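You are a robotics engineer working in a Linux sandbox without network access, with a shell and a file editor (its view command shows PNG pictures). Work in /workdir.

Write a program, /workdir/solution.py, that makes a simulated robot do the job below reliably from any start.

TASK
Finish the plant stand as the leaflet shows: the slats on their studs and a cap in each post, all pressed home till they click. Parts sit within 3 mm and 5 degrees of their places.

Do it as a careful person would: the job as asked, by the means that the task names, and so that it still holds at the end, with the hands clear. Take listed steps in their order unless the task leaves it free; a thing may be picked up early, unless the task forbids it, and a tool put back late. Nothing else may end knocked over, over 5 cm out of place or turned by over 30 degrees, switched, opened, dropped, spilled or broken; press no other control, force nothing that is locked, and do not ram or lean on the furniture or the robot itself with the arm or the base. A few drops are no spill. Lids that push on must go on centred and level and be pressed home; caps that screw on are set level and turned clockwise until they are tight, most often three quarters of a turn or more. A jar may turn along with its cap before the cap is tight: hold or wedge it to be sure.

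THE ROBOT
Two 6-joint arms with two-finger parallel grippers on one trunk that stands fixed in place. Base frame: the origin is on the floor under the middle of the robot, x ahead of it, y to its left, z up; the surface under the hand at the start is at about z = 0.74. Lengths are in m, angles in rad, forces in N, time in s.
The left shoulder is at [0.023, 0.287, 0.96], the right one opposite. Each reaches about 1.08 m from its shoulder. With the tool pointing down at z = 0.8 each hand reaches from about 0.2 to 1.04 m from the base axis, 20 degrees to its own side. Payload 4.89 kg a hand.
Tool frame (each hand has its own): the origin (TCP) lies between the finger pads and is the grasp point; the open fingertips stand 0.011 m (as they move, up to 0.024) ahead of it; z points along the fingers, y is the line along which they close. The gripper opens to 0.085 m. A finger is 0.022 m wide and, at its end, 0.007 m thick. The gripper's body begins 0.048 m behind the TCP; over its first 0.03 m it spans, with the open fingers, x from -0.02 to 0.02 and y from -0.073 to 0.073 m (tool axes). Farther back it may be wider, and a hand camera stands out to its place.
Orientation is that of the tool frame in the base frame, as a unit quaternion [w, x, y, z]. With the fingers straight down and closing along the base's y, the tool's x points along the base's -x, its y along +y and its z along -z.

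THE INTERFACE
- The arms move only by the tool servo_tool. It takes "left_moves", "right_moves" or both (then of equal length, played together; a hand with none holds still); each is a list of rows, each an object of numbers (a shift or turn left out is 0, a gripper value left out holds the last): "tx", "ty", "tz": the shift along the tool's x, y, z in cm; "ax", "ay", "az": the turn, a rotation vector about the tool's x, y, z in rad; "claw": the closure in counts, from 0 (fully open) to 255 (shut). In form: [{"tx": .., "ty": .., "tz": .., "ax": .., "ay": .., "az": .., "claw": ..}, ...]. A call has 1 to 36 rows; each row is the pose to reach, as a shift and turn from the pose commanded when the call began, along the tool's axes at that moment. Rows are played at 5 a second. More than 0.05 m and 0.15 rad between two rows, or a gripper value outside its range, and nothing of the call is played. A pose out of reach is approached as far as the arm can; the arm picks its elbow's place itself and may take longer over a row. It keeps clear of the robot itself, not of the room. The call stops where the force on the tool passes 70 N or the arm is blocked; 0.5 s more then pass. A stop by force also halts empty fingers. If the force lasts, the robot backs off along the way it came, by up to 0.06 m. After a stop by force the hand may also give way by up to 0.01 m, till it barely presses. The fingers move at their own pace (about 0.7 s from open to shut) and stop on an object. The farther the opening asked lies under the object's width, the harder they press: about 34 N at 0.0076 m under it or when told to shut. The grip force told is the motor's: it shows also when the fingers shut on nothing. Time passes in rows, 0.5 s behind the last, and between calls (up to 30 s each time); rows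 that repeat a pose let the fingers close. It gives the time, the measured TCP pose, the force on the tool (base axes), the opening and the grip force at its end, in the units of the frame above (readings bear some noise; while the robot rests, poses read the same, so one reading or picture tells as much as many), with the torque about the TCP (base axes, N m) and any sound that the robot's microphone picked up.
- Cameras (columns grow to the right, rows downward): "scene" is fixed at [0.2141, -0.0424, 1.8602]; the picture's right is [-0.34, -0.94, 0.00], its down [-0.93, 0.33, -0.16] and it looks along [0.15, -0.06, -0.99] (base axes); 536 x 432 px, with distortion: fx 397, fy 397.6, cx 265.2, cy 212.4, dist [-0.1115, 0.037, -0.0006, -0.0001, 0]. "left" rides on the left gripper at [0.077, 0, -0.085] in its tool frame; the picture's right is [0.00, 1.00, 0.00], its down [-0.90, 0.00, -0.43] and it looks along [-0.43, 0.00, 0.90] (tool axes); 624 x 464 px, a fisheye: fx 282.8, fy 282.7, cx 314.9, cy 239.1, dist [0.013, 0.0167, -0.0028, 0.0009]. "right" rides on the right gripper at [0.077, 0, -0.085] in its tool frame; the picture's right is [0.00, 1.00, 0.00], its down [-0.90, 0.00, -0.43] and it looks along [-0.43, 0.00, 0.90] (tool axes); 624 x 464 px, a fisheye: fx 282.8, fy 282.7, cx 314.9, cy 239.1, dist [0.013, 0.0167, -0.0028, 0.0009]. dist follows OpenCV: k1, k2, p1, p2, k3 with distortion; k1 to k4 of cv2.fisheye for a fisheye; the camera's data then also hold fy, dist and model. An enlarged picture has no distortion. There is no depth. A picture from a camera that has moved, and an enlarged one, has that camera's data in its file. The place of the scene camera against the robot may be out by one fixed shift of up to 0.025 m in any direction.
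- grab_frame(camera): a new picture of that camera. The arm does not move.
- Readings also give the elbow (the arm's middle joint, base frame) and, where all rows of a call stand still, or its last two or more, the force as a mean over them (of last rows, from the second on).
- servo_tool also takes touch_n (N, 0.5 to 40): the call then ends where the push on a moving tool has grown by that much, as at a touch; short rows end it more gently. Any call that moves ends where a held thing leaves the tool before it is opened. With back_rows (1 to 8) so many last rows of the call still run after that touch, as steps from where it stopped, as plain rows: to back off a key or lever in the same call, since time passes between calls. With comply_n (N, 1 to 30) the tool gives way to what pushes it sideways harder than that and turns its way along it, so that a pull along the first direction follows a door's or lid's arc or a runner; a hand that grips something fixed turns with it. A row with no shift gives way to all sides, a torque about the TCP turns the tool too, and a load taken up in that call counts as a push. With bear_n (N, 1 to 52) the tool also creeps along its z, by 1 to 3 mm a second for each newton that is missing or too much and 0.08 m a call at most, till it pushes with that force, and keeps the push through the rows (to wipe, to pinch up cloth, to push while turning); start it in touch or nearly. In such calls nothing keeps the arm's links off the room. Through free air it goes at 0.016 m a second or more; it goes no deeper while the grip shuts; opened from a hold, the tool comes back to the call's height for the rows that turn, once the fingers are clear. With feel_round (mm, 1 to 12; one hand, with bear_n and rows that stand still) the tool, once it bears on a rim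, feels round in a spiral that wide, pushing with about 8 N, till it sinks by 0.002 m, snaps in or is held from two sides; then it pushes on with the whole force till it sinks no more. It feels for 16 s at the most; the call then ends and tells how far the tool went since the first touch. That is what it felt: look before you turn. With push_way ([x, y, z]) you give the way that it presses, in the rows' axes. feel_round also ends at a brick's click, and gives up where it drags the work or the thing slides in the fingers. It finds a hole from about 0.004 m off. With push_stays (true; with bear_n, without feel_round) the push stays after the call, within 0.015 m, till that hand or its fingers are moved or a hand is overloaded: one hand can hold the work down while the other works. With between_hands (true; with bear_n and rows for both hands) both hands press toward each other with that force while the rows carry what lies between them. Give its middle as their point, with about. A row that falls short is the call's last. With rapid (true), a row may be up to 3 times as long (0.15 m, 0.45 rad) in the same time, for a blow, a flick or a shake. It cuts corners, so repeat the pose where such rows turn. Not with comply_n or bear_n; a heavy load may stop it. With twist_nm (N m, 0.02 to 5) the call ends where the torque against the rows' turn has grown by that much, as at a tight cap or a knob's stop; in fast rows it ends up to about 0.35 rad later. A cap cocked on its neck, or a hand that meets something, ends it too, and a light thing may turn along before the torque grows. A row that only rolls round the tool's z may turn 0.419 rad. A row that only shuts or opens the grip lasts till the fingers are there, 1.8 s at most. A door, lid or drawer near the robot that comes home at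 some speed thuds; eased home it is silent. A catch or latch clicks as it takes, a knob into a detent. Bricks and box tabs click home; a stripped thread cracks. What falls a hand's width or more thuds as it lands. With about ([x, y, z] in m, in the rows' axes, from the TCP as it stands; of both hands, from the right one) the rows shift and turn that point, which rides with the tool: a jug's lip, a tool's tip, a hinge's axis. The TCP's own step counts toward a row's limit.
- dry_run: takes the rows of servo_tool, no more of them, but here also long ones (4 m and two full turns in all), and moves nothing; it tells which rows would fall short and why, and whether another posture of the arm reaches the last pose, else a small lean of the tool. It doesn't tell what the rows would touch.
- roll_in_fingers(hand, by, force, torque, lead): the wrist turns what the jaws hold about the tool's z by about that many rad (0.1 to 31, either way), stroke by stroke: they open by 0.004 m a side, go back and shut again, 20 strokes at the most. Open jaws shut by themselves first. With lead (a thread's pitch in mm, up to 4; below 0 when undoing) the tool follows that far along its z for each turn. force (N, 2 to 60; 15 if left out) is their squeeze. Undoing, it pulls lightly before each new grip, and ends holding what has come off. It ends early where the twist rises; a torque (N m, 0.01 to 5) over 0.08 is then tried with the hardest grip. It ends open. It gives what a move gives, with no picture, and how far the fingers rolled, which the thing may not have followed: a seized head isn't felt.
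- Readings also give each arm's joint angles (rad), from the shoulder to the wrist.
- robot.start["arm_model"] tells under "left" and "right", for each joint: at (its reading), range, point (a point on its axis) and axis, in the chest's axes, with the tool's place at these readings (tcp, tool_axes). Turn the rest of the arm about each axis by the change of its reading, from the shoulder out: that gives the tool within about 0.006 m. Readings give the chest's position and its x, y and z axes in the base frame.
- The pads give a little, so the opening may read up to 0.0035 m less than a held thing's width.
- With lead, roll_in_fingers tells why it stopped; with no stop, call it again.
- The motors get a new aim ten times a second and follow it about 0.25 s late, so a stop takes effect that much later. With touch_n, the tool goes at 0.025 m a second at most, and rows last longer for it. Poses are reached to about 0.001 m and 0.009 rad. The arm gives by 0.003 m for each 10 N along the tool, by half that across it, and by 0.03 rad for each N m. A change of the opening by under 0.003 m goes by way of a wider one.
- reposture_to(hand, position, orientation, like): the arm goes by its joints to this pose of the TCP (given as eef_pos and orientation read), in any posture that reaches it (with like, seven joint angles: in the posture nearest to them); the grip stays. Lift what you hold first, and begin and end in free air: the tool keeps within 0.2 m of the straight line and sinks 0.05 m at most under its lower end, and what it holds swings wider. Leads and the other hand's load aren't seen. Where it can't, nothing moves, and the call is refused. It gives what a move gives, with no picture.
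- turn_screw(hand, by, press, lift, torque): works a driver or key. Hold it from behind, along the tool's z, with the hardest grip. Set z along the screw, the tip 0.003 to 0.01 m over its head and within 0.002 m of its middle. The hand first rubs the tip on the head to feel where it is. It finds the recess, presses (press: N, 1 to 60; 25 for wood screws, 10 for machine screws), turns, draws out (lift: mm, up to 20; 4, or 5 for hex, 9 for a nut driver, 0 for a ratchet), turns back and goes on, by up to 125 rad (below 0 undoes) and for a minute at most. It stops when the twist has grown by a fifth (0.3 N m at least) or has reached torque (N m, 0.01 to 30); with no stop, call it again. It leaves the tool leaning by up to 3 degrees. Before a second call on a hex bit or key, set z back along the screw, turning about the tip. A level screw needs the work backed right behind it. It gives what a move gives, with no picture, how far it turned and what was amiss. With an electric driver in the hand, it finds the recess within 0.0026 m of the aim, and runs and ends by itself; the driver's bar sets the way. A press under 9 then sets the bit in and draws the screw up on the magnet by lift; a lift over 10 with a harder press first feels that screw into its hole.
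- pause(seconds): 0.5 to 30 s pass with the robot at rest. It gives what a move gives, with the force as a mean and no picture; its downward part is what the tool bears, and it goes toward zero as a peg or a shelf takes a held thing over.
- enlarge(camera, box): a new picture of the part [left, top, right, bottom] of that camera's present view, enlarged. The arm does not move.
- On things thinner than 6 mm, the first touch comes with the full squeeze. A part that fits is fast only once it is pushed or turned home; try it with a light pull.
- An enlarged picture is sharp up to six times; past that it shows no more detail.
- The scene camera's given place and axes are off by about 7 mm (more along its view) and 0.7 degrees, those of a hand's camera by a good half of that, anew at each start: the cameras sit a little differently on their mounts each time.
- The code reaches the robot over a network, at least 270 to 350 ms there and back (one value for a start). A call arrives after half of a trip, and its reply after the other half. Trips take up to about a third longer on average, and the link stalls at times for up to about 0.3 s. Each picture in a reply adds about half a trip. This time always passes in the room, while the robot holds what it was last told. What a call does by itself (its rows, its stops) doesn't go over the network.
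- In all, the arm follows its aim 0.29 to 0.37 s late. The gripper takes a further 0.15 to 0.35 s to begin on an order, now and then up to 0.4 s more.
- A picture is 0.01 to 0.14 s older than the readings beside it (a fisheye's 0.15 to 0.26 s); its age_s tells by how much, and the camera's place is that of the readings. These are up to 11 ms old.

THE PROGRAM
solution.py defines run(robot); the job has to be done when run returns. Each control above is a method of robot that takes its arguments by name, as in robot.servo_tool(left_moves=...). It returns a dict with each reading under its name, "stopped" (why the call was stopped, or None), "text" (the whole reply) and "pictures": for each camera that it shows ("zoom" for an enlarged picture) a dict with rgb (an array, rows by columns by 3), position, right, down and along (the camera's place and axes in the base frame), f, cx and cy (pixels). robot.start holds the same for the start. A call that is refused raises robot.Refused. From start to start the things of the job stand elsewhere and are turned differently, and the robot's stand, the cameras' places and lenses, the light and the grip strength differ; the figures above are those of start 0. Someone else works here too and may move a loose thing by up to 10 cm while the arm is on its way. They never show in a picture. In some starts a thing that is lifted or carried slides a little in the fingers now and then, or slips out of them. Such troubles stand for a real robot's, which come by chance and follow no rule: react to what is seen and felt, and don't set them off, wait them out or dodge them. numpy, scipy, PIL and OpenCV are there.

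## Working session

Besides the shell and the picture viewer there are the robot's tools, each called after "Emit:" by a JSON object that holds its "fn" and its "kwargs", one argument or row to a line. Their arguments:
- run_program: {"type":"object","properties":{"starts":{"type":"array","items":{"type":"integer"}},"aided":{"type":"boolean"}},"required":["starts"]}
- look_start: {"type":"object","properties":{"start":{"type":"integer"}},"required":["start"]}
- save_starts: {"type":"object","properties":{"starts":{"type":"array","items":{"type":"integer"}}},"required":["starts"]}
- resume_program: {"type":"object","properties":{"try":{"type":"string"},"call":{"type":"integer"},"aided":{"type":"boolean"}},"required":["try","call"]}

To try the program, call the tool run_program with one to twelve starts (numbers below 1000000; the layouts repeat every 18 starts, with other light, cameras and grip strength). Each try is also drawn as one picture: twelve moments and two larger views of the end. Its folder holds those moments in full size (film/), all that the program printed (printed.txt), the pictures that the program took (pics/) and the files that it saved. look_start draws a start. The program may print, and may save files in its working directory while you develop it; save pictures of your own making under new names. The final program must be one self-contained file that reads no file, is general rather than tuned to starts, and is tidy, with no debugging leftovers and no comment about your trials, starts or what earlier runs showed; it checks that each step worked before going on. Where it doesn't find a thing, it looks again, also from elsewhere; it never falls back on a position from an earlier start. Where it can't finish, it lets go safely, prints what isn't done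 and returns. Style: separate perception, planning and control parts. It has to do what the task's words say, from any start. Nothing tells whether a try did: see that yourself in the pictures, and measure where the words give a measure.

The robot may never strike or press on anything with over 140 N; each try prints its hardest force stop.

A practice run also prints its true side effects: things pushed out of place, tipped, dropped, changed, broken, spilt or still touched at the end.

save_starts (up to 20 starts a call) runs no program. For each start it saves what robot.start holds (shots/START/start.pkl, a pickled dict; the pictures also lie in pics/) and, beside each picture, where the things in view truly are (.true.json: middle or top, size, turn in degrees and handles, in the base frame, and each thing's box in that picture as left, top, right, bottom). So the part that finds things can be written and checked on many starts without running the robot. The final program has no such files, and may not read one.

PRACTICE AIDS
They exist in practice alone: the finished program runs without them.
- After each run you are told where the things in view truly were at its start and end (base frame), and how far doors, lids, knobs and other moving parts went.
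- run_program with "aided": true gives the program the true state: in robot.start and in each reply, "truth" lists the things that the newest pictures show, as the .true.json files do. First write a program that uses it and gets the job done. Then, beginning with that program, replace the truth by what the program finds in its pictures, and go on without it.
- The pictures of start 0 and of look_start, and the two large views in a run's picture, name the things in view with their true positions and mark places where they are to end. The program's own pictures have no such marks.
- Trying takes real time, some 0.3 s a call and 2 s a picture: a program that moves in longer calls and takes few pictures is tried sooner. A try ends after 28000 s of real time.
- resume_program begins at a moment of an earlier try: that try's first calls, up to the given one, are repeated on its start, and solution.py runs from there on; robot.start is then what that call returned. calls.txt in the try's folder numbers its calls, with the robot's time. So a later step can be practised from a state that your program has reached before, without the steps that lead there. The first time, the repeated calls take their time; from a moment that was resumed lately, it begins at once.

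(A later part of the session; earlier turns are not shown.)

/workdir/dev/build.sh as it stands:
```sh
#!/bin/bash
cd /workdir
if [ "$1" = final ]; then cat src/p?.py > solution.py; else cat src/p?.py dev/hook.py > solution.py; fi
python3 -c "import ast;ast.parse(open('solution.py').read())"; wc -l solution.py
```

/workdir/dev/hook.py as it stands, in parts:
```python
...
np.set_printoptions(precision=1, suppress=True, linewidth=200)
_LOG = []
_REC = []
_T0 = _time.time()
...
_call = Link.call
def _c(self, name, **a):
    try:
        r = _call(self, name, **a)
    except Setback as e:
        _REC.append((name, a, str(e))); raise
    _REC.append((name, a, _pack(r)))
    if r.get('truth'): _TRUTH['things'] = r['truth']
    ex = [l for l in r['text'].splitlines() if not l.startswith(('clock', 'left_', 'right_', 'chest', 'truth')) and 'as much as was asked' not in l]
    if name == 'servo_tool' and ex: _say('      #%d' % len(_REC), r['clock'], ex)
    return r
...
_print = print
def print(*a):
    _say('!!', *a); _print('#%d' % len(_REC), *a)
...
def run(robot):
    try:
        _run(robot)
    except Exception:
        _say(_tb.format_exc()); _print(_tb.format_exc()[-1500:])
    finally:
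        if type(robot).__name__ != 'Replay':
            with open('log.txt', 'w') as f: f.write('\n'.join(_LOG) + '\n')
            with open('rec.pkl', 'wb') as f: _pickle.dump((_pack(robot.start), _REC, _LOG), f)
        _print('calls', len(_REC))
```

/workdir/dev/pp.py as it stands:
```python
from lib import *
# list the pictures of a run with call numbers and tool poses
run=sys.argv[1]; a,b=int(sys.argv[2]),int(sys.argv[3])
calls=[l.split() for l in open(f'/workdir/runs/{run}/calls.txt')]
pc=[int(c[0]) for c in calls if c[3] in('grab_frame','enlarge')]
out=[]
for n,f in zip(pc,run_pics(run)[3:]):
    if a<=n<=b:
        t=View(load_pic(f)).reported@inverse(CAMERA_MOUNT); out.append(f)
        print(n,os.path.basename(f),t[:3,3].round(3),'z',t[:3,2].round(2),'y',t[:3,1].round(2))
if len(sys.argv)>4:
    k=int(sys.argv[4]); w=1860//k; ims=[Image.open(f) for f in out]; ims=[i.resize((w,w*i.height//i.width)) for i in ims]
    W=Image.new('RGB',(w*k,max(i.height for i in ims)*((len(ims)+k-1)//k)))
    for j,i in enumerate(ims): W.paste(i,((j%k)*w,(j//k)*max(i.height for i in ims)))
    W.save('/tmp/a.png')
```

View /tmp/a.png

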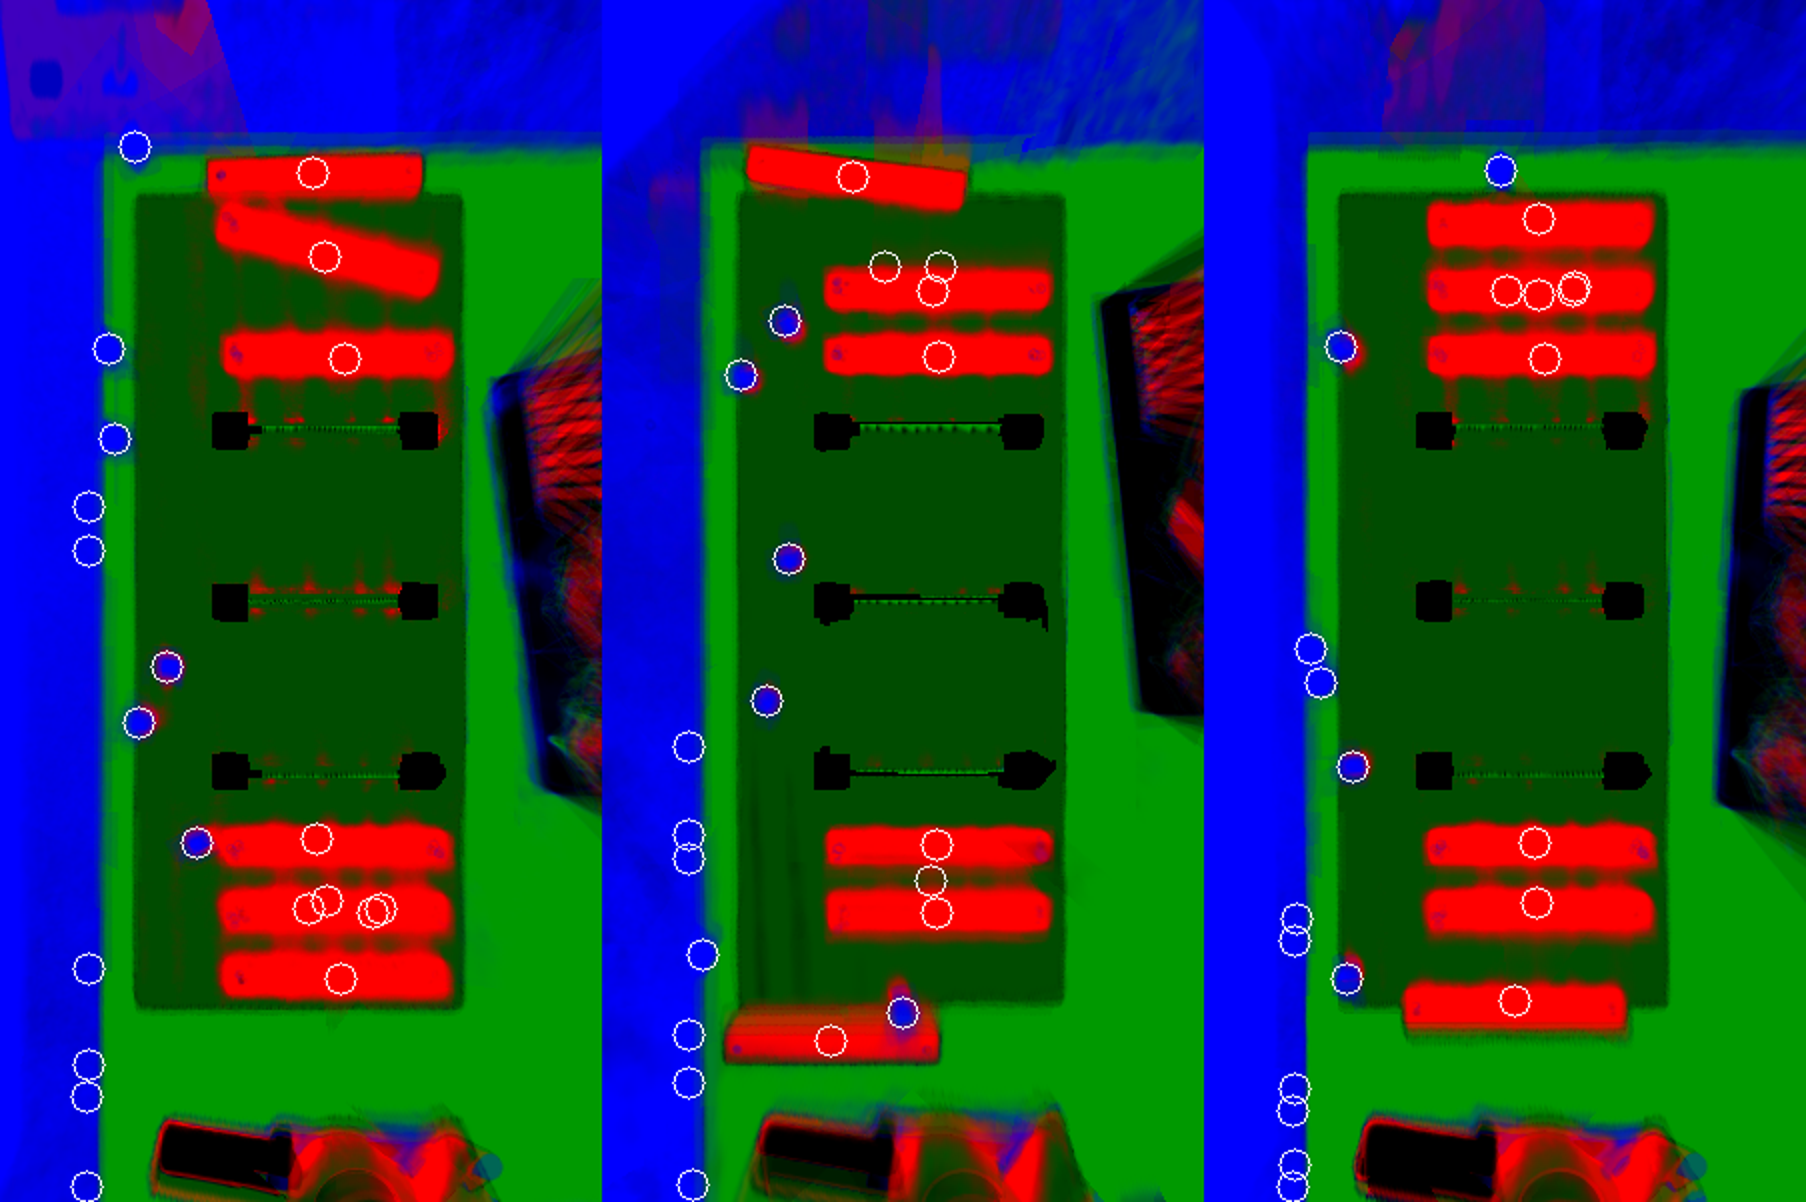

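```bash
cd /workdir; python3 - <<'E'
s=open('dev/hook.py').read()
s=s.replace("""def _c(self, name, **a):
    try:""","""class _Enough(Exception): pass
def _c(self, name, **a):
    if len(_REC) >= _LIMIT: raise _Enough()
    try:""")
s=s.replace("_LOG = []\n","_LIMIT = 9999\n_LOG = []\n")
s=s.replace("    except Exception:\n","    except _Enough:\n        _print('cut at the call limit')\n    except Exception:\n")
open('dev/hook.py','w').write(s)
open('dev/build.sh','w').write('''#!/bin/bash
cd /workdir
if [ "$1" = final ]; then cat src/p?.py > solution.py; else cat src/p?.py dev/hook.py $2 | sed "s/^_LIMIT = 9999/_LIMIT = ${1:-800}/" > solution.py; fi
python3 -c "import ast;ast.parse(open('solution.py').read())"; wc -l solution.py
''')
E
dev/build.sh 140
```

```text
1756 solution.py
```

Emit:
{"fn": "run_program", "kwargs": {
  "starts": [0],
  "aided": true
}}

```text
start 0: the program ran to its end; ended at 349 s after 140 calls; force stops 0; side effects: none; picture: runs/010_start0/film.png
truly, at the start (base frame, m): wooden slat middle [0.49, 0.235, 0.757], turned -90.0 degrees; wooden slat middle [0.49, 0.3, 0.757], turned -90.0 degrees; wooden slat middle [0.49, 0.365, 0.757], turned -90.0 degrees; wooden slat middle [0.49, -0.255, 0.757], turned -90.0 degrees; wooden slat middle [0.49, -0.32, 0.757], turned -90.0 degrees; wooden slat middle [0.49, -0.385, 0.757], turned -90.0 degrees; square tube cap middle [0.301, -0.04, 0.761], turned 174.0 degrees; square tube cap middle [0.308, 0.213, 0.761], turned 25.0 degrees; square tube cap middle [0.534, 0.419, 0.751], turned -169.0 degrees; square tube cap middle [0.318, -0.324, 0.761], turned 8.0 degrees; square tube cap middle [0.404, -0.435, 0.751], turned 116.0 degrees; square tube cap middle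 [0.341, -0.437, 0.751], turned 93.0 degrees; stand frame middle [0.48, -0.01, 0.823], turned -90.0 degrees; stand leaflet middle [0.773, 0.093, 0.873], turned -79.0 degrees; stand parts board middle [0.455, -0.01, 0.745], turned -90.0 degrees
truly, at the end (base frame, m): wooden slat middle [0.48, 0.028, 0.823], turned -90.0 degrees; wooden slat middle [0.48, 0.075, 0.823], turned -90.0 degrees; wooden slat middle [0.48, 0.122, 0.823], turned -90.0 degrees; wooden slat middle [0.49, -0.255, 0.757], turned -90.0 degrees; wooden slat middle [0.49, -0.32, 0.757], turned -90.0 degrees; wooden slat middle [0.49, -0.385, 0.757], turned -90.0 degrees; square tube cap middle [0.301, -0.04, 0.761], turned 174.0 degrees; square tube cap middle [0.308, 0.213, 0.761], turned 25.0 degrees; square tube cap middle [0.534, 0.419, 0.751], turned -169.0 degrees; square tube cap middle [0.318, -0.324, 0.761], turned 8.0 degrees; square tube cap middle [0.404, -0.435, 0.751], turned 116.0 degrees; square tube cap middle [0.341, -0.437, 0.751], turned 93.0 degrees; stand frame middle [0.48, -0.01, 0.823], turned -90.0 degrees; stand parts board middle [0.455, -0.01, 0.745], turned -90.0 degrees; stand leaflet middle [0.773, 0.093, 0.873], turned -79.0 degrees; red tape gun middle [0.464, 0.564, 0.769], turned 10.0 degrees
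cut at the call limit
calls 140
```

```bash
cd /workdir; ls runs/010_start0; cat runs/010_start0/log.txt | cut -c1-190
```

```text
calls.txt
film
film.png
log.txt
pics
printed.txt
rec.pkl
solution.py
#0 find_stand 0.94 [477. -11.] 
      #1 2.7 ["right joints allow a turn about the tool's z of: [2.967, -2.967]"]
      #2 5.1 ["left joints allow a turn about the tool's z of: [3.316, -2.618]"]
      #4 9.8 ["left joints allow a turn about the tool's z of: [4.712, -1.396]"]
      #6 15.5 ["left joints allow a turn about the tool's z of: [2.618, -3.316]"]
      #7 19.3 ["left joints allow a turn about the tool's z of: [1.396, -4.712]"]
      #9 23.0 ["left joints allow a turn about the tool's z of: [1.745, -4.189]"]
      #11 28.4 ["left joints allow a turn about the tool's z of: [3.316, -2.618]"]
      #12 33.1 ["left joints allow a turn about the tool's z of: [5.061, -0.873]"]
      #13 35.0 ["left joints allow a turn about the tool's z of: [5.236, -0.698]"]
      #15 39.5 ["left joints allow a turn about the tool's z of: [5.411, -0.524]"]
      #17 44.9 ["left joints allow a turn about the tool's z of: [3.665, -2.269]"]
      #18 49.6 ["left joints allow a turn about the tool's z of: [2.094, -4.014]"]
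      #19 54.2 ["left joints allow a turn about the tool's z of: [0.524, -5.411]"]
#20 calibrate n22 mount[ 1.8  1.3  6.7 -0.7  3.6  1.8] typ0.24 z750.4 err[-0.4  0.6  0.9] yaw0/-90 tilt0/0 
#20 calibrate n21 mount[ 1.8  1.1  6.6 -1.4  3.4  2.8] typ0.23 z750.3 err[-0.4  0.6  0.8] yaw0/-90 tilt0/0 
      #21 60.8 ["left joints allow a turn about the tool's z of: [2.094, -3.84]"]
      #22 65.7 ["left joints allow a turn about the tool's z of: [2.967, -2.967]"]
      #23 70.0 ["right joints allow a turn about the tool's z of: [3.142, -2.793]"]
      #25 75.3 ["right joints allow a turn about the tool's z of: [1.396, -4.538]"]
      #26 76.8 ["right joints allow a turn about the tool's z of: [1.396, -4.712]"]
      #28 82.5 ["right joints allow a turn about the tool's z of: [3.316, -2.618]"]
      #29 87.1 ["right joints allow a turn about the tool's z of: [5.236, -0.698]"]
      #31 91.2 ["right joints allow a turn about the tool's z of: [4.538, -1.396]"]
      #33 96.5 ["right joints allow a turn about the tool's z of: [2.793, -3.142]"]
      #34 101.3 ["right joints allow a turn about the tool's z of: [1.047, -4.887]"]
      #35 102.8 ["right joints allow a turn about the tool's z of: [0.873, -5.061]"]
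      #37 107.7 ["right joints allow a turn about the tool's z of: [0.524, -5.411]"]
      #39 113.0 ["right joints allow a turn about the tool's z of: [1.745, -4.363]"]
      #40 115.6 ["right joints allow a turn about the tool's z of: [2.094, -4.014]"]
#41 calibrate n27 mount[-5.4  1.1 -2.2  2.3 -7.5  0.9] typ0.17 z749.6 err[0.2 0.1 0.1] yaw0/-90 tilt0/0 
#41 calibrate n26 mount[-5.4  1.  -2.2  2.2 -7.2  0.8] typ0.19 z749.7 err[0.2 0.1 0.2] yaw0/-90 tilt0/0 
      #42 120.7 ["right joints allow a turn about the tool's z of: [1.92, -4.014]"]
      #44 126.0 ["right joints allow a turn about the tool's z of: [3.84, -2.094]"]
      #45 128.3 ["right joints allow a turn about the tool's z of: [4.363, -1.571]"]
      #47 132.9 ["right joints allow a turn about the tool's z of: [4.363, -1.571]"]
      #49 140.2 ["right joints allow a turn about the tool's z of: [2.967, -2.967]"]
      #50 141.7 ["right joints allow a turn about the tool's z of: [2.967, -2.967]"]
      #51 146.4 ["left joints allow a turn about the tool's z of: [3.142, -2.967]"]
      #52 147.8 ["left joints allow a turn about the tool's z of: [3.142, -2.967]"]
      #54 151.4 ["left joints allow a turn about the tool's z of: [3.142, -2.793]"]
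      #56 156.5 ["left joints allow a turn about the tool's z of: [1.745, -4.363]"]
#57 find_board [-27.   0.   0.] 
#57 measure_part    slat [ 491.6 -255.8  755.7] ag0.85/0.91 n367 [ 490.1 -254.7] z756.6 tilt0 err[ 0.1  0.3 -0.4] yaw0/-90 tilt0/0 
#57 measure_part    slat [488.9 234.2 755.7] ag0.89/0.99 n299 [489.5 235.4] z757.3 tilt1 err[-0.5  0.4  0.3] yaw0/-90 tilt1/0 
#57 measure_part    slat [ 489.8 -387.8  755.7] ag0.74/0.37 n369 [ 490.5 -385.2] z755.7 tilt0 err[ 0.5 -0.2 -1.3] yaw-0/-90 tilt0/0 
#57 measure_part    slat [488.7 364.2 755.7] ag0.72/0.24 n385 [489.  365.3] z757.5 tilt3 err[-1.   0.3  0.5] yaw-0/-90 tilt3/0 
#57 measure_part    slat [ 489.7 -317.8  755.7] ag0.78/0.58 n352 [ 489.7 -319.5] z756.4 tilt1 err[-0.3  0.5 -0.6] yaw0/-90 tilt1/0 
#57 measure_part    slat [488.8 296.2 755.7] ag0.66/0.26 n317 [489.1 300.1] z757.3 tilt1 err[-0.9  0.1  0.3] yaw-0/-90 tilt1/0 
#57 measure_part    slat [456.8 302.1 755.7] None 
#57 measure_part    slat [ 523.7 -321.8  755.7] None 
#57 measure_part    slat [ 525.7 -321.8  755.7] None 
#57 measure_part    cap [534.6 420.2 755.7] ag0.65/0.00 n227 [534.  419.7] z757.5 tilt0 err[-0.   0.7 -0. ] yaw11/-169 tilt0/0 
#57 measure_part    cap [ 403.8 -434.   755.7] ag0.75/0.00 n214 [ 404.  -435.2] z755.6 tilt0 err[-0.  -0.2 -1.9] yaw24/116 tilt0/0 
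#57 measure_part    cap [ 339.8 -436.1  755.7] ag0.66/0.00 n232 [ 340.5 -437.6] z755.7 tilt0 err[-0.5 -0.6 -1.8] yaw3/93 tilt0/0 
#57 measure_part    cap [297.3 -40.1 755.7] ag0.65/0.00 n226 [300.2 -39.3] z767.4 tilt0 err[-0.8  0.7 -0.1] yaw85/174 tilt0/0 
#57 measure_part    cap [ 315.7 -330.1  755.7] ag0.67/0.00 n230 [ 318.  -324.6] z766.0 tilt0 err[-0.  -0.6 -1.5] yaw7/8 tilt0/0 
#57 measure_part    cap [304.9 217.9 755.7] ag0.65/0.00 n222 [307. 213.] z766.5 tilt0 err[-1. -0. -1.] yaw26/25 tilt0/0 
#57 measure_part    cap [240.4 575.8 755.7] None 
#57 measure_part    cap [241.3 -80.2 755.7] None 
#57 measure_part    cap [ 241.5 -204.2  755.7] None 
#57 measure_part    cap [ 241.4 -142.2  755.7] None 
#57 measure_part    cap [243.3 -42.2 755.7] None 
#57 measure_part    cap [ 243.4 -102.2  755.7] None 
#57 update_parts 6 slats 6 caps (15s)
      #58 175.4 ["left joints allow a turn about the tool's z of: [1.92, -4.014]"]
      #60 180.7 ["left joints allow a turn about the tool's z of: [3.665, -2.269]"]
      #61 182.2 ["left joints allow a turn about the tool's z of: [3.84, -2.269]"]
#62 measure_part    slat [489.5 235.4 757.3] ag0.86/1.00 n332 [489.7 235.3] z757.6 tilt1 err[-0.3  0.3  0.6] yaw-0/-90 tilt1/0 
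#62 measure_part    slat [489.1 300.1 757.3] ag0.78/1.00 n332 [489.7 300.4] z757.6 tilt1 err[-0.3  0.4  0.6] yaw0/-90 tilt1/0 
#62 measure_part    slat [489.  365.3 757.5] ag0.81/0.96 n145 [489.3 365. ] z758.4 tilt1 err[-0.7 -0.   1.4] yaw0/-90 tilt1/0 
#62 measure_part    cap [639.4 267.6 755.7] None 
#62 update_parts 6 slats 6 caps 
#62 plan_transfer === low slat 1 left seat lean1/0 open52 cost0.21 
      #63 186.9 ["left joints allow a turn about the tool's z of: [3.142, -2.793]"]
      #65 188.7 ["left joints allow a turn about the tool's z of: [3.142, -2.793]"]
      #66 190.0 ["left joints allow a turn about the tool's z of: [3.142, -2.793]"]
      #67 193.7 ["left joints allow a turn about the tool's z of: [3.142, -2.793]"]
#67 feel   F5 left-0.0 off[-0.2 -0.6 -0. ] f[ 0.   0.  -1.3] 
      #68 195.6 ["left joints allow a turn about the tool's z of: [3.142, -2.793]"]
#68 set_opening   0.0 -> 30.0 f[-0.8 -0.6  0.1] 
      #69 197.5 ["left joints allow a turn about the tool's z of: [3.142, -2.793]"]
      #70 201.1 ["left joints allow a turn about the tool's z of: [3.491, -2.443]"]
#71 measure_held ag0.92/0.98 n118 d[ 0.  -0.2  0.2  0.  -8.5  0.4] err[-1.1 -0.3 -0.3] yaw0/-90 tilt0/1 
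#71 relocate n2 moved[-0.7  0.2 -1.2] err[-0.4  0.3  0.2] yaw0/-90 tilt0/0
      #72 204.4 ["left joints allow a turn about the tool's z of: [3.491, -2.443]"]
      #73 205.7 ["left joints allow a turn about the tool's z of: [3.491, -2.443]"]
#73 settle   off[-0.3 -0.1  0.   2.1  0.  -1.4] bias[-0.1  0.4 -0.3] 
      #74 208.4 ["left joints allow a turn about the tool's z of: [3.491, -2.443]"]
#74 feel   F5 left1.6 off[-0.   0.   1.6] f[-0.5 -0.1  2.3] 
      #75 210.7 ["left joints allow a turn about the tool's z of: [3.491, -2.443]", 'heard: snap']
#75 feel   F16 left6.6 off[-0.4  0.4  6.6] f[-0.5 -0.5 -0.1] 
      #76 212.6 ["left joints allow a turn about the tool's z of: [3.491, -2.443]"]
#76 set_opening   33.6 -> 34.0 f[ 0.4 -0.3 -0.3] 
      #77 214.7 ["left joints allow a turn about the tool's z of: [3.491, -2.443]"]
      #78 216.2 ["left joints allow a turn about the tool's z of: [3.491, -2.443]"]
      #79 217.6 ["left joints allow a turn about the tool's z of: [3.491, -2.443]"]
      #80 219.7 ["left joints allow a turn about the tool's z of: [3.491, -2.443]"]
#80 feel   F5 left-0.0 off[-0.6 -0.7  0. ] f[ 0.5  0.2 -0.2] 
      #81 221.9 ["left joints allow a turn about the tool's z of: [3.491, -2.443]"]
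#81 feel   F20 left17.6 off[ 0.2  0.  17.6] f[ 0.1 -0.4  2. ] 
      #82 223.6 ["left joints allow a turn about the tool's z of: [3.491, -2.443]"]
      #83 227.5 ["left joints allow a turn about the tool's z of: [3.316, -2.618]"]
      #85 232.5 ["left joints allow a turn about the tool's z of: [4.712, -1.396]"]
#86 measure_part    slat [489.3 365.  758.4] ag0.62/1.00 n332 [489.5 365.1] z757.9 tilt0 err[-0.5  0.1  0.9] yaw0/-90 tilt0/0 
#86 measure_part    slat [489.7 300.4 757.6] ag0.71/1.00 n332 [489.4 300.5] z757.8 tilt1 err[-0.6  0.5  0.8] yaw-0/-90 tilt1/0 
#86 measure_part    cap [534.  419.7 757.5] ag0.71/0.00 n143 [533.5 419.3] z758.4 tilt0 err[-0.5  0.3  0.9] yaw11/-169 tilt0/0 
#86 measure_part    cap [639.4 277.2 755.7] None 
#86 measure_part    cap [643.5 241.2 755.7] None 
#86 update_parts 5 slats 6 caps 
#86 plan_transfer === low slat 2 left seat lean0/0 open52 cost0.13 
      #87 238.8 ["left joints allow a turn about the tool's z of: [2.967, -2.967]"]
      #88 240.6 ["left joints allow a turn about the tool's z of: [2.793, -3.142]"]
      #90 244.8 ["left joints allow a turn about the tool's z of: [2.793, -3.142]"]
#90 feel   F5 left0.2 off[0.3 0.2 0.2] f[ 1.2  0.3 -0.4] 
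      #91 246.7 ["left joints allow a turn about the tool's z of: [2.793, -3.142]"]
#91 set_opening   0.0 -> 30.0 f[ 0.3 -1.3  0.5] 
      #92 248.6 ["left joints allow a turn about the tool's z of: [2.793, -3.142]"]
      #93 252.0 ["left joints allow a turn about the tool's z of: [3.316, -2.618]"]
#94 measure_held ag0.97/1.00 n118 d[ 0.1 -0.5  0.4 -0.2 -5.1  0.9] err[-0.  -0.6  0.2] yaw-0/-90 tilt0/0 
#94 relocate n2 moved[-0.1 -0.4  2.2] err[-0.6 -0.   0.2] yaw0/-90 tilt0/0
      #95 255.2 ["left joints allow a turn about the tool's z of: [3.316, -2.618]"]
      #96 256.5 ["left joints allow a turn about the tool's z of: [3.316, -2.618]"]
      #97 257.8 ["left joints allow a turn about the tool's z of: [3.316, -2.618]"]
      #98 259.1 ["left joints allow a turn about the tool's z of: [3.316, -2.618]"]
      #99 260.4 ["left joints allow a turn about the tool's z of: [3.316, -2.618]"]
#99 settle   off[ 0.7  0.5  0.3 -0.2 -1.2 -0.6] bias[-0.1  0.3 -0.3] 
      #100 263.2 ["left joints allow a turn about the tool's z of: [3.316, -2.618]"]
#100 feel   F5 left1.4 off[ 0.7 -0.1  1.4] f[-0.3  0.1  2. ] 
      #101 265.1 ["left joints allow a turn about the tool's z of: [3.316, -2.618]", 'heard: snap']
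#101 feel   F16 left6.6 off[-0.2 -0.4  6.6] f[-1.2  0.7  2.1] 
      #102 266.7 ["left joints allow a turn about the tool's z of: [3.316, -2.618]"]
#102 set_opening   33.6 -> 34.2 f[0.5 0.6 0.4] 
      #103 268.8 ["left joints allow a turn about the tool's z of: [3.316, -2.618]"]
      #104 270.4 ["left joints allow a turn about the tool's z of: [3.316, -2.618]"]
      #105 271.7 ["left joints allow a turn about the tool's z of: [3.316, -2.618]"]
      #106 273.8 ["left joints allow a turn about the tool's z of: [3.316, -2.618]"]
#106 feel   F5 left0.6 off[0.1 0.2 0.6] f[-0.9 -0.2  0.3] 
      #107 276.1 ["left joints allow a turn about the tool's z of: [3.316, -2.618]"]
#107 feel   F20 left17.7 off[ 0.1 -0.3 17.7] f[-0.2 -0.6  1.4] 
      #108 277.8 ["left joints allow a turn about the tool's z of: [3.316, -2.618]"]
      #109 280.7 ["left joints allow a turn about the tool's z of: [3.491, -2.443]"]
      #111 285.8 ["left joints allow a turn about the tool's z of: [4.712, -1.222]"]
#112 measure_part    slat [489.4 300.5 757.8] ag0.60/1.00 n332 [489.7 300.8] z757.8 tilt0 err[-0.3  0.8  0.8] yaw-0/-90 tilt0/0 
#112 measure_part    cap [533.5 419.3 758.4] ag0.70/0.00 n76 [534.5 420. ] z757.0 tilt0 err[ 0.5  1.  -0.5] yaw12/-169 tilt0/0 
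#112 update_parts 4 slats 6 caps 
#112 plan_transfer === low slat 3 left seat lean0/0 open52 cost0.17 
      #113 291.6 ["left joints allow a turn about the tool's z of: [2.967, -2.967]"]
      #114 293.1 ["left joints allow a turn about the tool's z of: [2.967, -2.967]"]
      #116 297.3 ["left joints allow a turn about the tool's z of: [2.967, -2.967]"]
#116 feel   F5 left-0.0 off[ 0.5 -0.7 -0. ] f[-0.5  0.6  0.5] 
      #117 299.2 ["left joints allow a turn about the tool's z of: [2.967, -2.967]"]
#117 set_opening   0.0 -> 29.8 f[0.3 0.  0.6] 
      #118 301.2 ["left joints allow a turn about the tool's z of: [2.967, -2.967]"]
      #119 304.7 ["left joints allow a turn about the tool's z of: [3.491, -2.618]"]
#120 measure_held ag0.84/0.92 n117 d[-0.1 -0.4  0.3  0.1 -6.4  2.7] err[-0.7 -0.5 -0.3] yaw0/-90 tilt0/0 
#120 relocate n2 moved[-0.1  0.4 -0.8] err[-0.6  0.4  0.2] yaw0/-90 tilt0/0
      #121 307.9 ["left joints allow a turn about the tool's z of: [3.491, -2.618]"]
      #122 309.3 ["left joints allow a turn about the tool's z of: [3.491, -2.618]"]
      #123 310.6 ["left joints allow a turn about the tool's z of: [3.491, -2.618]"]
      #124 311.9 ["left joints allow a turn about the tool's z of: [3.491, -2.618]"]
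      #125 313.3 ["left joints allow a turn about the tool's z of: [3.491, -2.618]"]
#125 settle   off[ 0.7  0.1  0.2  2.1 -0.4  2.4] bias[-0.3  0.4 -0.2] 
      #126 316.1 ["left joints allow a turn about the tool's z of: [3.491, -2.618]"]
#126 feel   F5 left1.3 off[ 0.6 -0.3  1.3] f[-1.2  0.4  3.7] 
      #127 318.3 ["left joints allow a turn about the tool's z of: [3.491, -2.618]", 'heard: snap']
#127 feel   F16 left6.3 off[-0.8  0.3  6.3] f[ 0.  -0.6 -0.1] 
      #128 320.0 ["left joints allow a turn about the tool's z of: [3.491, -2.618]"]
#128 set_opening   33.4 -> 32.7 f[-0.4  0.   1. ] 
      #129 322.2 ["left joints allow a turn about the tool's z of: [3.491, -2.618]"]
      #130 323.8 ["left joints allow a turn about the tool's z of: [3.491, -2.618]"]
      #131 325.2 ["left joints allow a turn about the tool's z of: [3.491, -2.618]"]
      #132 327.3 ["left joints allow a turn about the tool's z of: [3.491, -2.618]"]
#132 feel   F5 left-0.2 off[ 0.3  0.4 -0.2] f[-0.6  1.1  0.5] 
      #133 329.5 ["left joints allow a turn about the tool's z of: [3.491, -2.618]"]
#133 feel   F20 left18.0 off[ 0.  0. 18.] f[-0.7 -0.8  0.5] 
      #134 331.3 ["left joints allow a turn about the tool's z of: [3.491, -2.618]"]
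      #135 336.2 ["left joints allow a turn about the tool's z of: [2.967, -2.967]"]
      #136 337.5 ["left joints allow a turn about the tool's z of: [2.967, -2.967]"]
      #137 341.4 ["right joints allow a turn about the tool's z of: [2.967, -2.967]"]
      #139 346.9 ["right joints allow a turn about the tool's z of: [1.396, -4.538]"]
      #140 348.5 ["right joints allow a turn about the tool's z of: [1.396, -4.538]"]
```

```bash
cd /workdir; sed -i "s/and 'as much as was asked' not in l/and 'as much as was asked' not in l and 'joints allow' not in l/" dev/hook.py; for r in 008_start0 009_start1 009_start16; do echo $r; python3 dev/pp.py $r 60 175 | awk '{printf "%s:%s ", $1, $2}'; echo; done; sed -n 118,140p runs/008_start0/calls.txt | tr '\n' ';'; python3 - <<'E'
import pickle
s,R,L=pickle.load(open('/workdir/runs/010_start0/rec.pkl','rb'))
for k in (126,127,128,132): print(R[k][2]['text'][:1500]); print(R[k][1]); print('--')
E
```

```text
008_start0
60:081_zoom.png 62:084_left.png 68:091_left.png 84:110_zoom.png 86:112_zoom.png 89:116_left.png 94:122_left.png 110:140_zoom.png 112:142_zoom.png 115:145_left.png 120:151_left.png 137:170_zoom.png 140:174_zoom.png 143:177_right.png 148:183_right.png 164:200_zoom.png 166:202_zoom.png 169:206_right.png 171:208_zoom.png 173:210_zoom.png 175:212_right.png 
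009_start1
60:081_zoom.png 63:085_left.png 68:091_left.png 84:110_zoom.png 87:113_zoom.png 90:117_left.png 95:123_left.png 111:141_zoom.png 113:143_zoom.png 115:145_left.png 120:151_left.png 139:172_zoom.png 142:176_zoom.png 145:179_right.png 151:186_right.png 167:203_zoom.png 169:206_zoom.png 171:208_right.png 
009_start16
60:083_zoom.png 63:086_zoom.png 65:089_left.png 71:096_left.png 86:113_zoom.png 89:117_zoom.png 91:119_left.png 96:125_left.png 111:142_zoom.png 113:144_zoom.png 115:146_left.png 121:153_left.png 141:176_zoom.png 144:179_zoom.png 146:181_zoom.png 149:185_zoom.png 151:187_right.png 156:193_right.png 172:210_zoom.png 175:213_zoom.png 
118 289.1 s servo_tool;119 292.6 s servo_tool;120 292.9 s grab_frame;121 295.8 s servo_tool;122 297.1 s servo_tool;123 300.0 s servo_tool;124 302.2 s servo_tool;125 304.3 s servo_tool;126 306.4 s servo_tool;127 308.0 s servo_tool;128 309.3 s servo_tool;129 311.4 s servo_tool;130 313.7 s servo_tool;131 316.1 s servo_tool;132 319.0 s servo_tool;133 320.7 s servo_tool;134 325.5 s servo_tool;135 326.9 s servo_tool;136 330.8 s servo_tool;137 331.1 s enlarge;138 336.2 s servo_tool;139 337.7 s servo_tool;140 338.0 s enlarge;clock: 318.3
left_eef_pos: [0.4799, 0.0754, 0.8422]
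left_orientation: [0.0, -0.001, 1.0, 0.0]
left_contact_force: [0.0, -0.6, -0.1]
left_ft_torque: [0.07, -0.02, -0.03]
left_width: 0.0298
left_finger_force: 33.7
left_joint angles: [0.438, 0.353, 0.0, 1.995, 2.347, 1.571, 0.44]
left_elbow: [0.1899, 0.3501, 1.3566]
right_eef_pos: [0.4995, -0.4795, 1.2005]
right_orientation: [0.0, 0.22, 0.976, 0.002]
right_contact_force: [0.2, 0.2, 0.0]
right_ft_torque: [-0.04, 0.01, 0.02]
right_width: 0.0853
right_finger_force: 0.0
right_joint angles: [-0.443, -0.152, 0.0, 1.562, 1.41, 1.567, 0.002]
right_elbow: [0.0039, -0.387, 1.3781]
left joints allow a turn about the tool's z of: [3.491, -2.618]
chest position: [-0.0, -0.0, 0.9598]
chest axes: [[1.0, 0.0, 0.0], [0.0, 1.0, 0.0], [0.0, 0.0, 1.0]]
heard: snap
stopped in row 6 (left hand): the force on the tool changed by as much as was asked; the commanded pose now lies on the row's line, as far along as the tool got
{'left_moves': [{'tx': -0.0002922223290957593, 'ty': 0.0002916384683013251, 'tz': 0.1459650533851442, 'ax': 0.0, 'ay': 0.0, 'az': 0.0}, {'tx': -0.0005844446581970697, 'ty': 0.000583276936604038, 'tz': 0.2919301067702884, 'ax': 0.0, 'ay': 0.0, 'az': 0.0}, {'tx': -0.0008766669872983801, 'ty': 0.0008749154049053631, 'tz': 0.4378951601554326, 'ax': 0.0, 'ay': 0.0, 'az': 0.0}, {'tx': -0.0011688893163941394, 'ty': 0.001166553873208076, 'tz': 0.5838602135405879, 'ax': 0.0, 'ay': 0.0, 'az': 0.0}, {'tx': -0.0014611116454954498, 'ty': 0.0014581923415094011, 'tz': 0.729825266925721, 'ax': 0.0, 'ay': 0.0, 'az': 0.0}, {'tx': -0.0014611116454954498, 'ty': 0.0014581923415094011, 'tz': 0.729825266925721, 'ax': 0.0, 'ay': 0.0, 'az': 0.0}], 'touch_n': 16.0}
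--
clock: 320.0
left_eef_pos: [0.4799, 0.0754, 0.8422]
left_orientation: [0.0, -0.001, 1.0, 0.0]
left_contact_force: [-0.4, 0.0, 1.0]
left_mean force: [-0.05, -0.11, -0.27]
left_ft_torque: [0.01, 0.0, 0.0]
left_width: 0.0327
left_finger_force: 0.1
left_joint angles: [0.438, 0.353, 0.0, 1.995, 2.347, 1.571, 0.44]
left_elbow: [0.1899, 0.3501, 1.3566]
right_eef_pos: [0.4995, -0.4794, 1.2005]
right_orientation: [0.0, 0.22, 0.976, 0.002]
right_contact_force: [0.0, -0.7, -1.1]
right_mean force: [0.15, 0.13, 0.03]
right_ft_torque: [-0.03, -0.01, 0.03]
right_width: 0.0853
right_finger_force: 0.1
right_joint angles: [-0.443, -0.152, 0.0, 1.562, 1.41, 1.567, 0.002]
right_elbow: [0.0039, -0.387, 1.3781]
left joints allow a turn about the tool's z of: [3.491, -2.618]
chest position: [-0.0, -0.0, 0.9598]
chest axes: [[1.0, 0.0, 0.0], [0.0, 1.0, 0.0], [0.0, 0.0, 1.0]]
{'left_moves': [{'tx': 0.0, 'ty': 0.0, 'tz': 0.0, 'ax': 0.0, 'ay': 0.0, 'az': 0.0, 'claw': 155}, {'tx': 0.0, 'ty': 0.0, 'tz': 0.0, 'ax': 0.0, 'ay': 0.0, 'az': 0.0, 'claw': 155}]}
--
clock: 322.2
left_eef_pos: [0.4797, 0.0755, 0.8662]
left_orientation: [0.0, -0.001, 1.0, 0.0]
left_contact_force: [-0.4, -0.3, -0.6]
left_ft_torque: [-0.01, 0.01, 0.01]
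left_width: 0.033
left_finger_force: 0.1
left_joint angles: [0.438, 0.311, 0.0, 1.974, 2.286, 1.571, 0.44]
left_elbow: [0.1752, 0.3577, 1.3641]
right_eef_pos: [0.4995, -0.4794, 1.2005]
right_orientation: [0.0, 0.22, 0.976, 0.002]
right_contact_force: [0.5, 0.1, -0.2]
right_ft_torque: [0.02, 0.04, 0.01]
right_width: 0.0853
right_finger_force: 0.0
right_joint angles: [-0.443, -0.152, 0.0, 1.562, 1.41, 1.567, 0.002]
right_elbow: [0.0039, -0.387, 1.3781]
left joints allow a turn about the tool's z of: [3.491, -2.618]
chest position: [-0.0, -0.0, 0.9598]
chest axes: [[1.0, 0.0, 0.0], [0.0, 1.0, 0.0], [0.0, 0.0, 1.0]]
{'left_moves': [{'tx': 0.0, 'ty': 0.0, 'tz': -0.48000000000000265, 'ax': 0.0, 'ay': 0.0, 'az': 0.0}, {'tx': 0.0, 'ty': 0.0, 'tz': -0.9600000000000053, 'ax': 0.0, 'ay': 0.0, 'az': 0.0}, {'tx': 0.0, 'ty': 0.0, 'tz': -1.4399999999999968, 'ax': 0.0, 'ay': 0.0, 'az': 0.0}, {'tx': 0.0, 'ty': 0.0, 'tz': -1.9199999999999995, 'ax': 0.0, 'ay': 0.0, 'az': 0.0}, {'tx': 0.0, 'ty': 0.0, 'tz': -2.400000000000002, 'ax': 0.0, 'ay': 0.0, 'az': 0.0}, {'tx': 0.0, 'ty': 0.0, 'tz': -2.400000000000002, 'ax': 0.0, 'ay': 0.0, 'az': 0.0}]}
--
clock: 329.5
left_eef_pos: [0.4798, 0.0754, 0.8541]
left_orientation: [0.0, -0.001, 1.0, 0.0]
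left_contact_force: [-0.7, -0.8, 0.5]
left_ft_torque: [-0.01, -0.01, 0.01]
left_width: 0.0
left_finger_force: 24.3
left_joint angles: [0.438, 0.332, 0.0, 1.984, 2.316, 1.571, 0.44]
left_elbow: [0.1824, 0.3563, 1.3613]
right_eef_pos: [0.4994, -0.4795, 1.2005]
right_orientation: [0.0, 0.22, 0.976, 0.002]
right_contact_force: [-0.5, -0.1, -0.4]
right_ft_torque: [0.01, -0.02, 0.02]
right_width: 0.0853
right_finger_force: 0.0
right_joint angles: [-0.443, -0.152, 0.0, 1.562, 1.41, 1.567, 0.002]
right_elbow: [0.0039, -0.387, 1.3781]
left joints allow a turn about the tool's z of: [3.491, -2.618]
chest position: [-0.0, -0.0, 0.9598]
chest axes: [[1.0, 0.0, 0.0], [0.0, 1.0, 0.0], [0.0, 0.0, 1.0]]
stopped in row 7 (left hand): the force on the tool changed by as much as was asked; the commanded pose now lies on the row's line, as far along as the tool got
{'left_moves': [{'tx': 0.0, 'ty': 0.0, 'tz': 0.19794997864787112, 'ax': 0.0, 'ay': 0.0, 'az': 0.0}, {'tx': 0.0, 'ty': 0.0, 'tz': 0.39589995729574223, 'ax': 0.0, 'ay': 0.0, 'az': 0.0}, {'tx': 0.0, 'ty': 0.0, 'tz': 0.5938499359436245, 'ax': 0.0, 'ay': 0.0, 'az': 0.0}, {'tx': 0.0, 'ty': 0.0, 'tz': 0.7917999145914956, 'ax': 0.0, 'ay': 0.0, 'az': 0.0}, {'tx': 0.0, 'ty': 0.0, 'tz': 0.9897498932393667, 'ax': 0.0, 'ay': 0.0, 'az': 0.0}, {'tx': 0.0, 'ty': 0.0, 'tz': 1.1876998718872378, 'ax': 0.0, 'ay': 0.0, 'az': 0.0}, {'tx': 0.0, 'ty': 0.0, 'tz': 1.385649850535109, 'ax': 0.0, 'ay': 0.0, 'az': 0.0}, {'tx': 0.0, 'ty': 0.0, 'tz': 1.5835998291829911, 'ax': 0.0, 'ay': 0.0, 'az': 0.0}, {'tx': 0.0, 'ty': 0.0, 'tz': 1.7815498078308623, 'ax': 0.0, 'ay': 0.0, 'az': 0.0}, {'tx': 0.0, 'ty': 0.0, 'tz': 1.9794997864787334, 'ax': 0.0, 'ay': 0.0, 'az': 0.0}, {'tx': 0.0, 'ty': 0.0, 'tz': 1.9794997864787334, 'ax': 0.0, 'ay': 0.0, 'az': 0.0}], 'touch_n': 20.0}
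--
```

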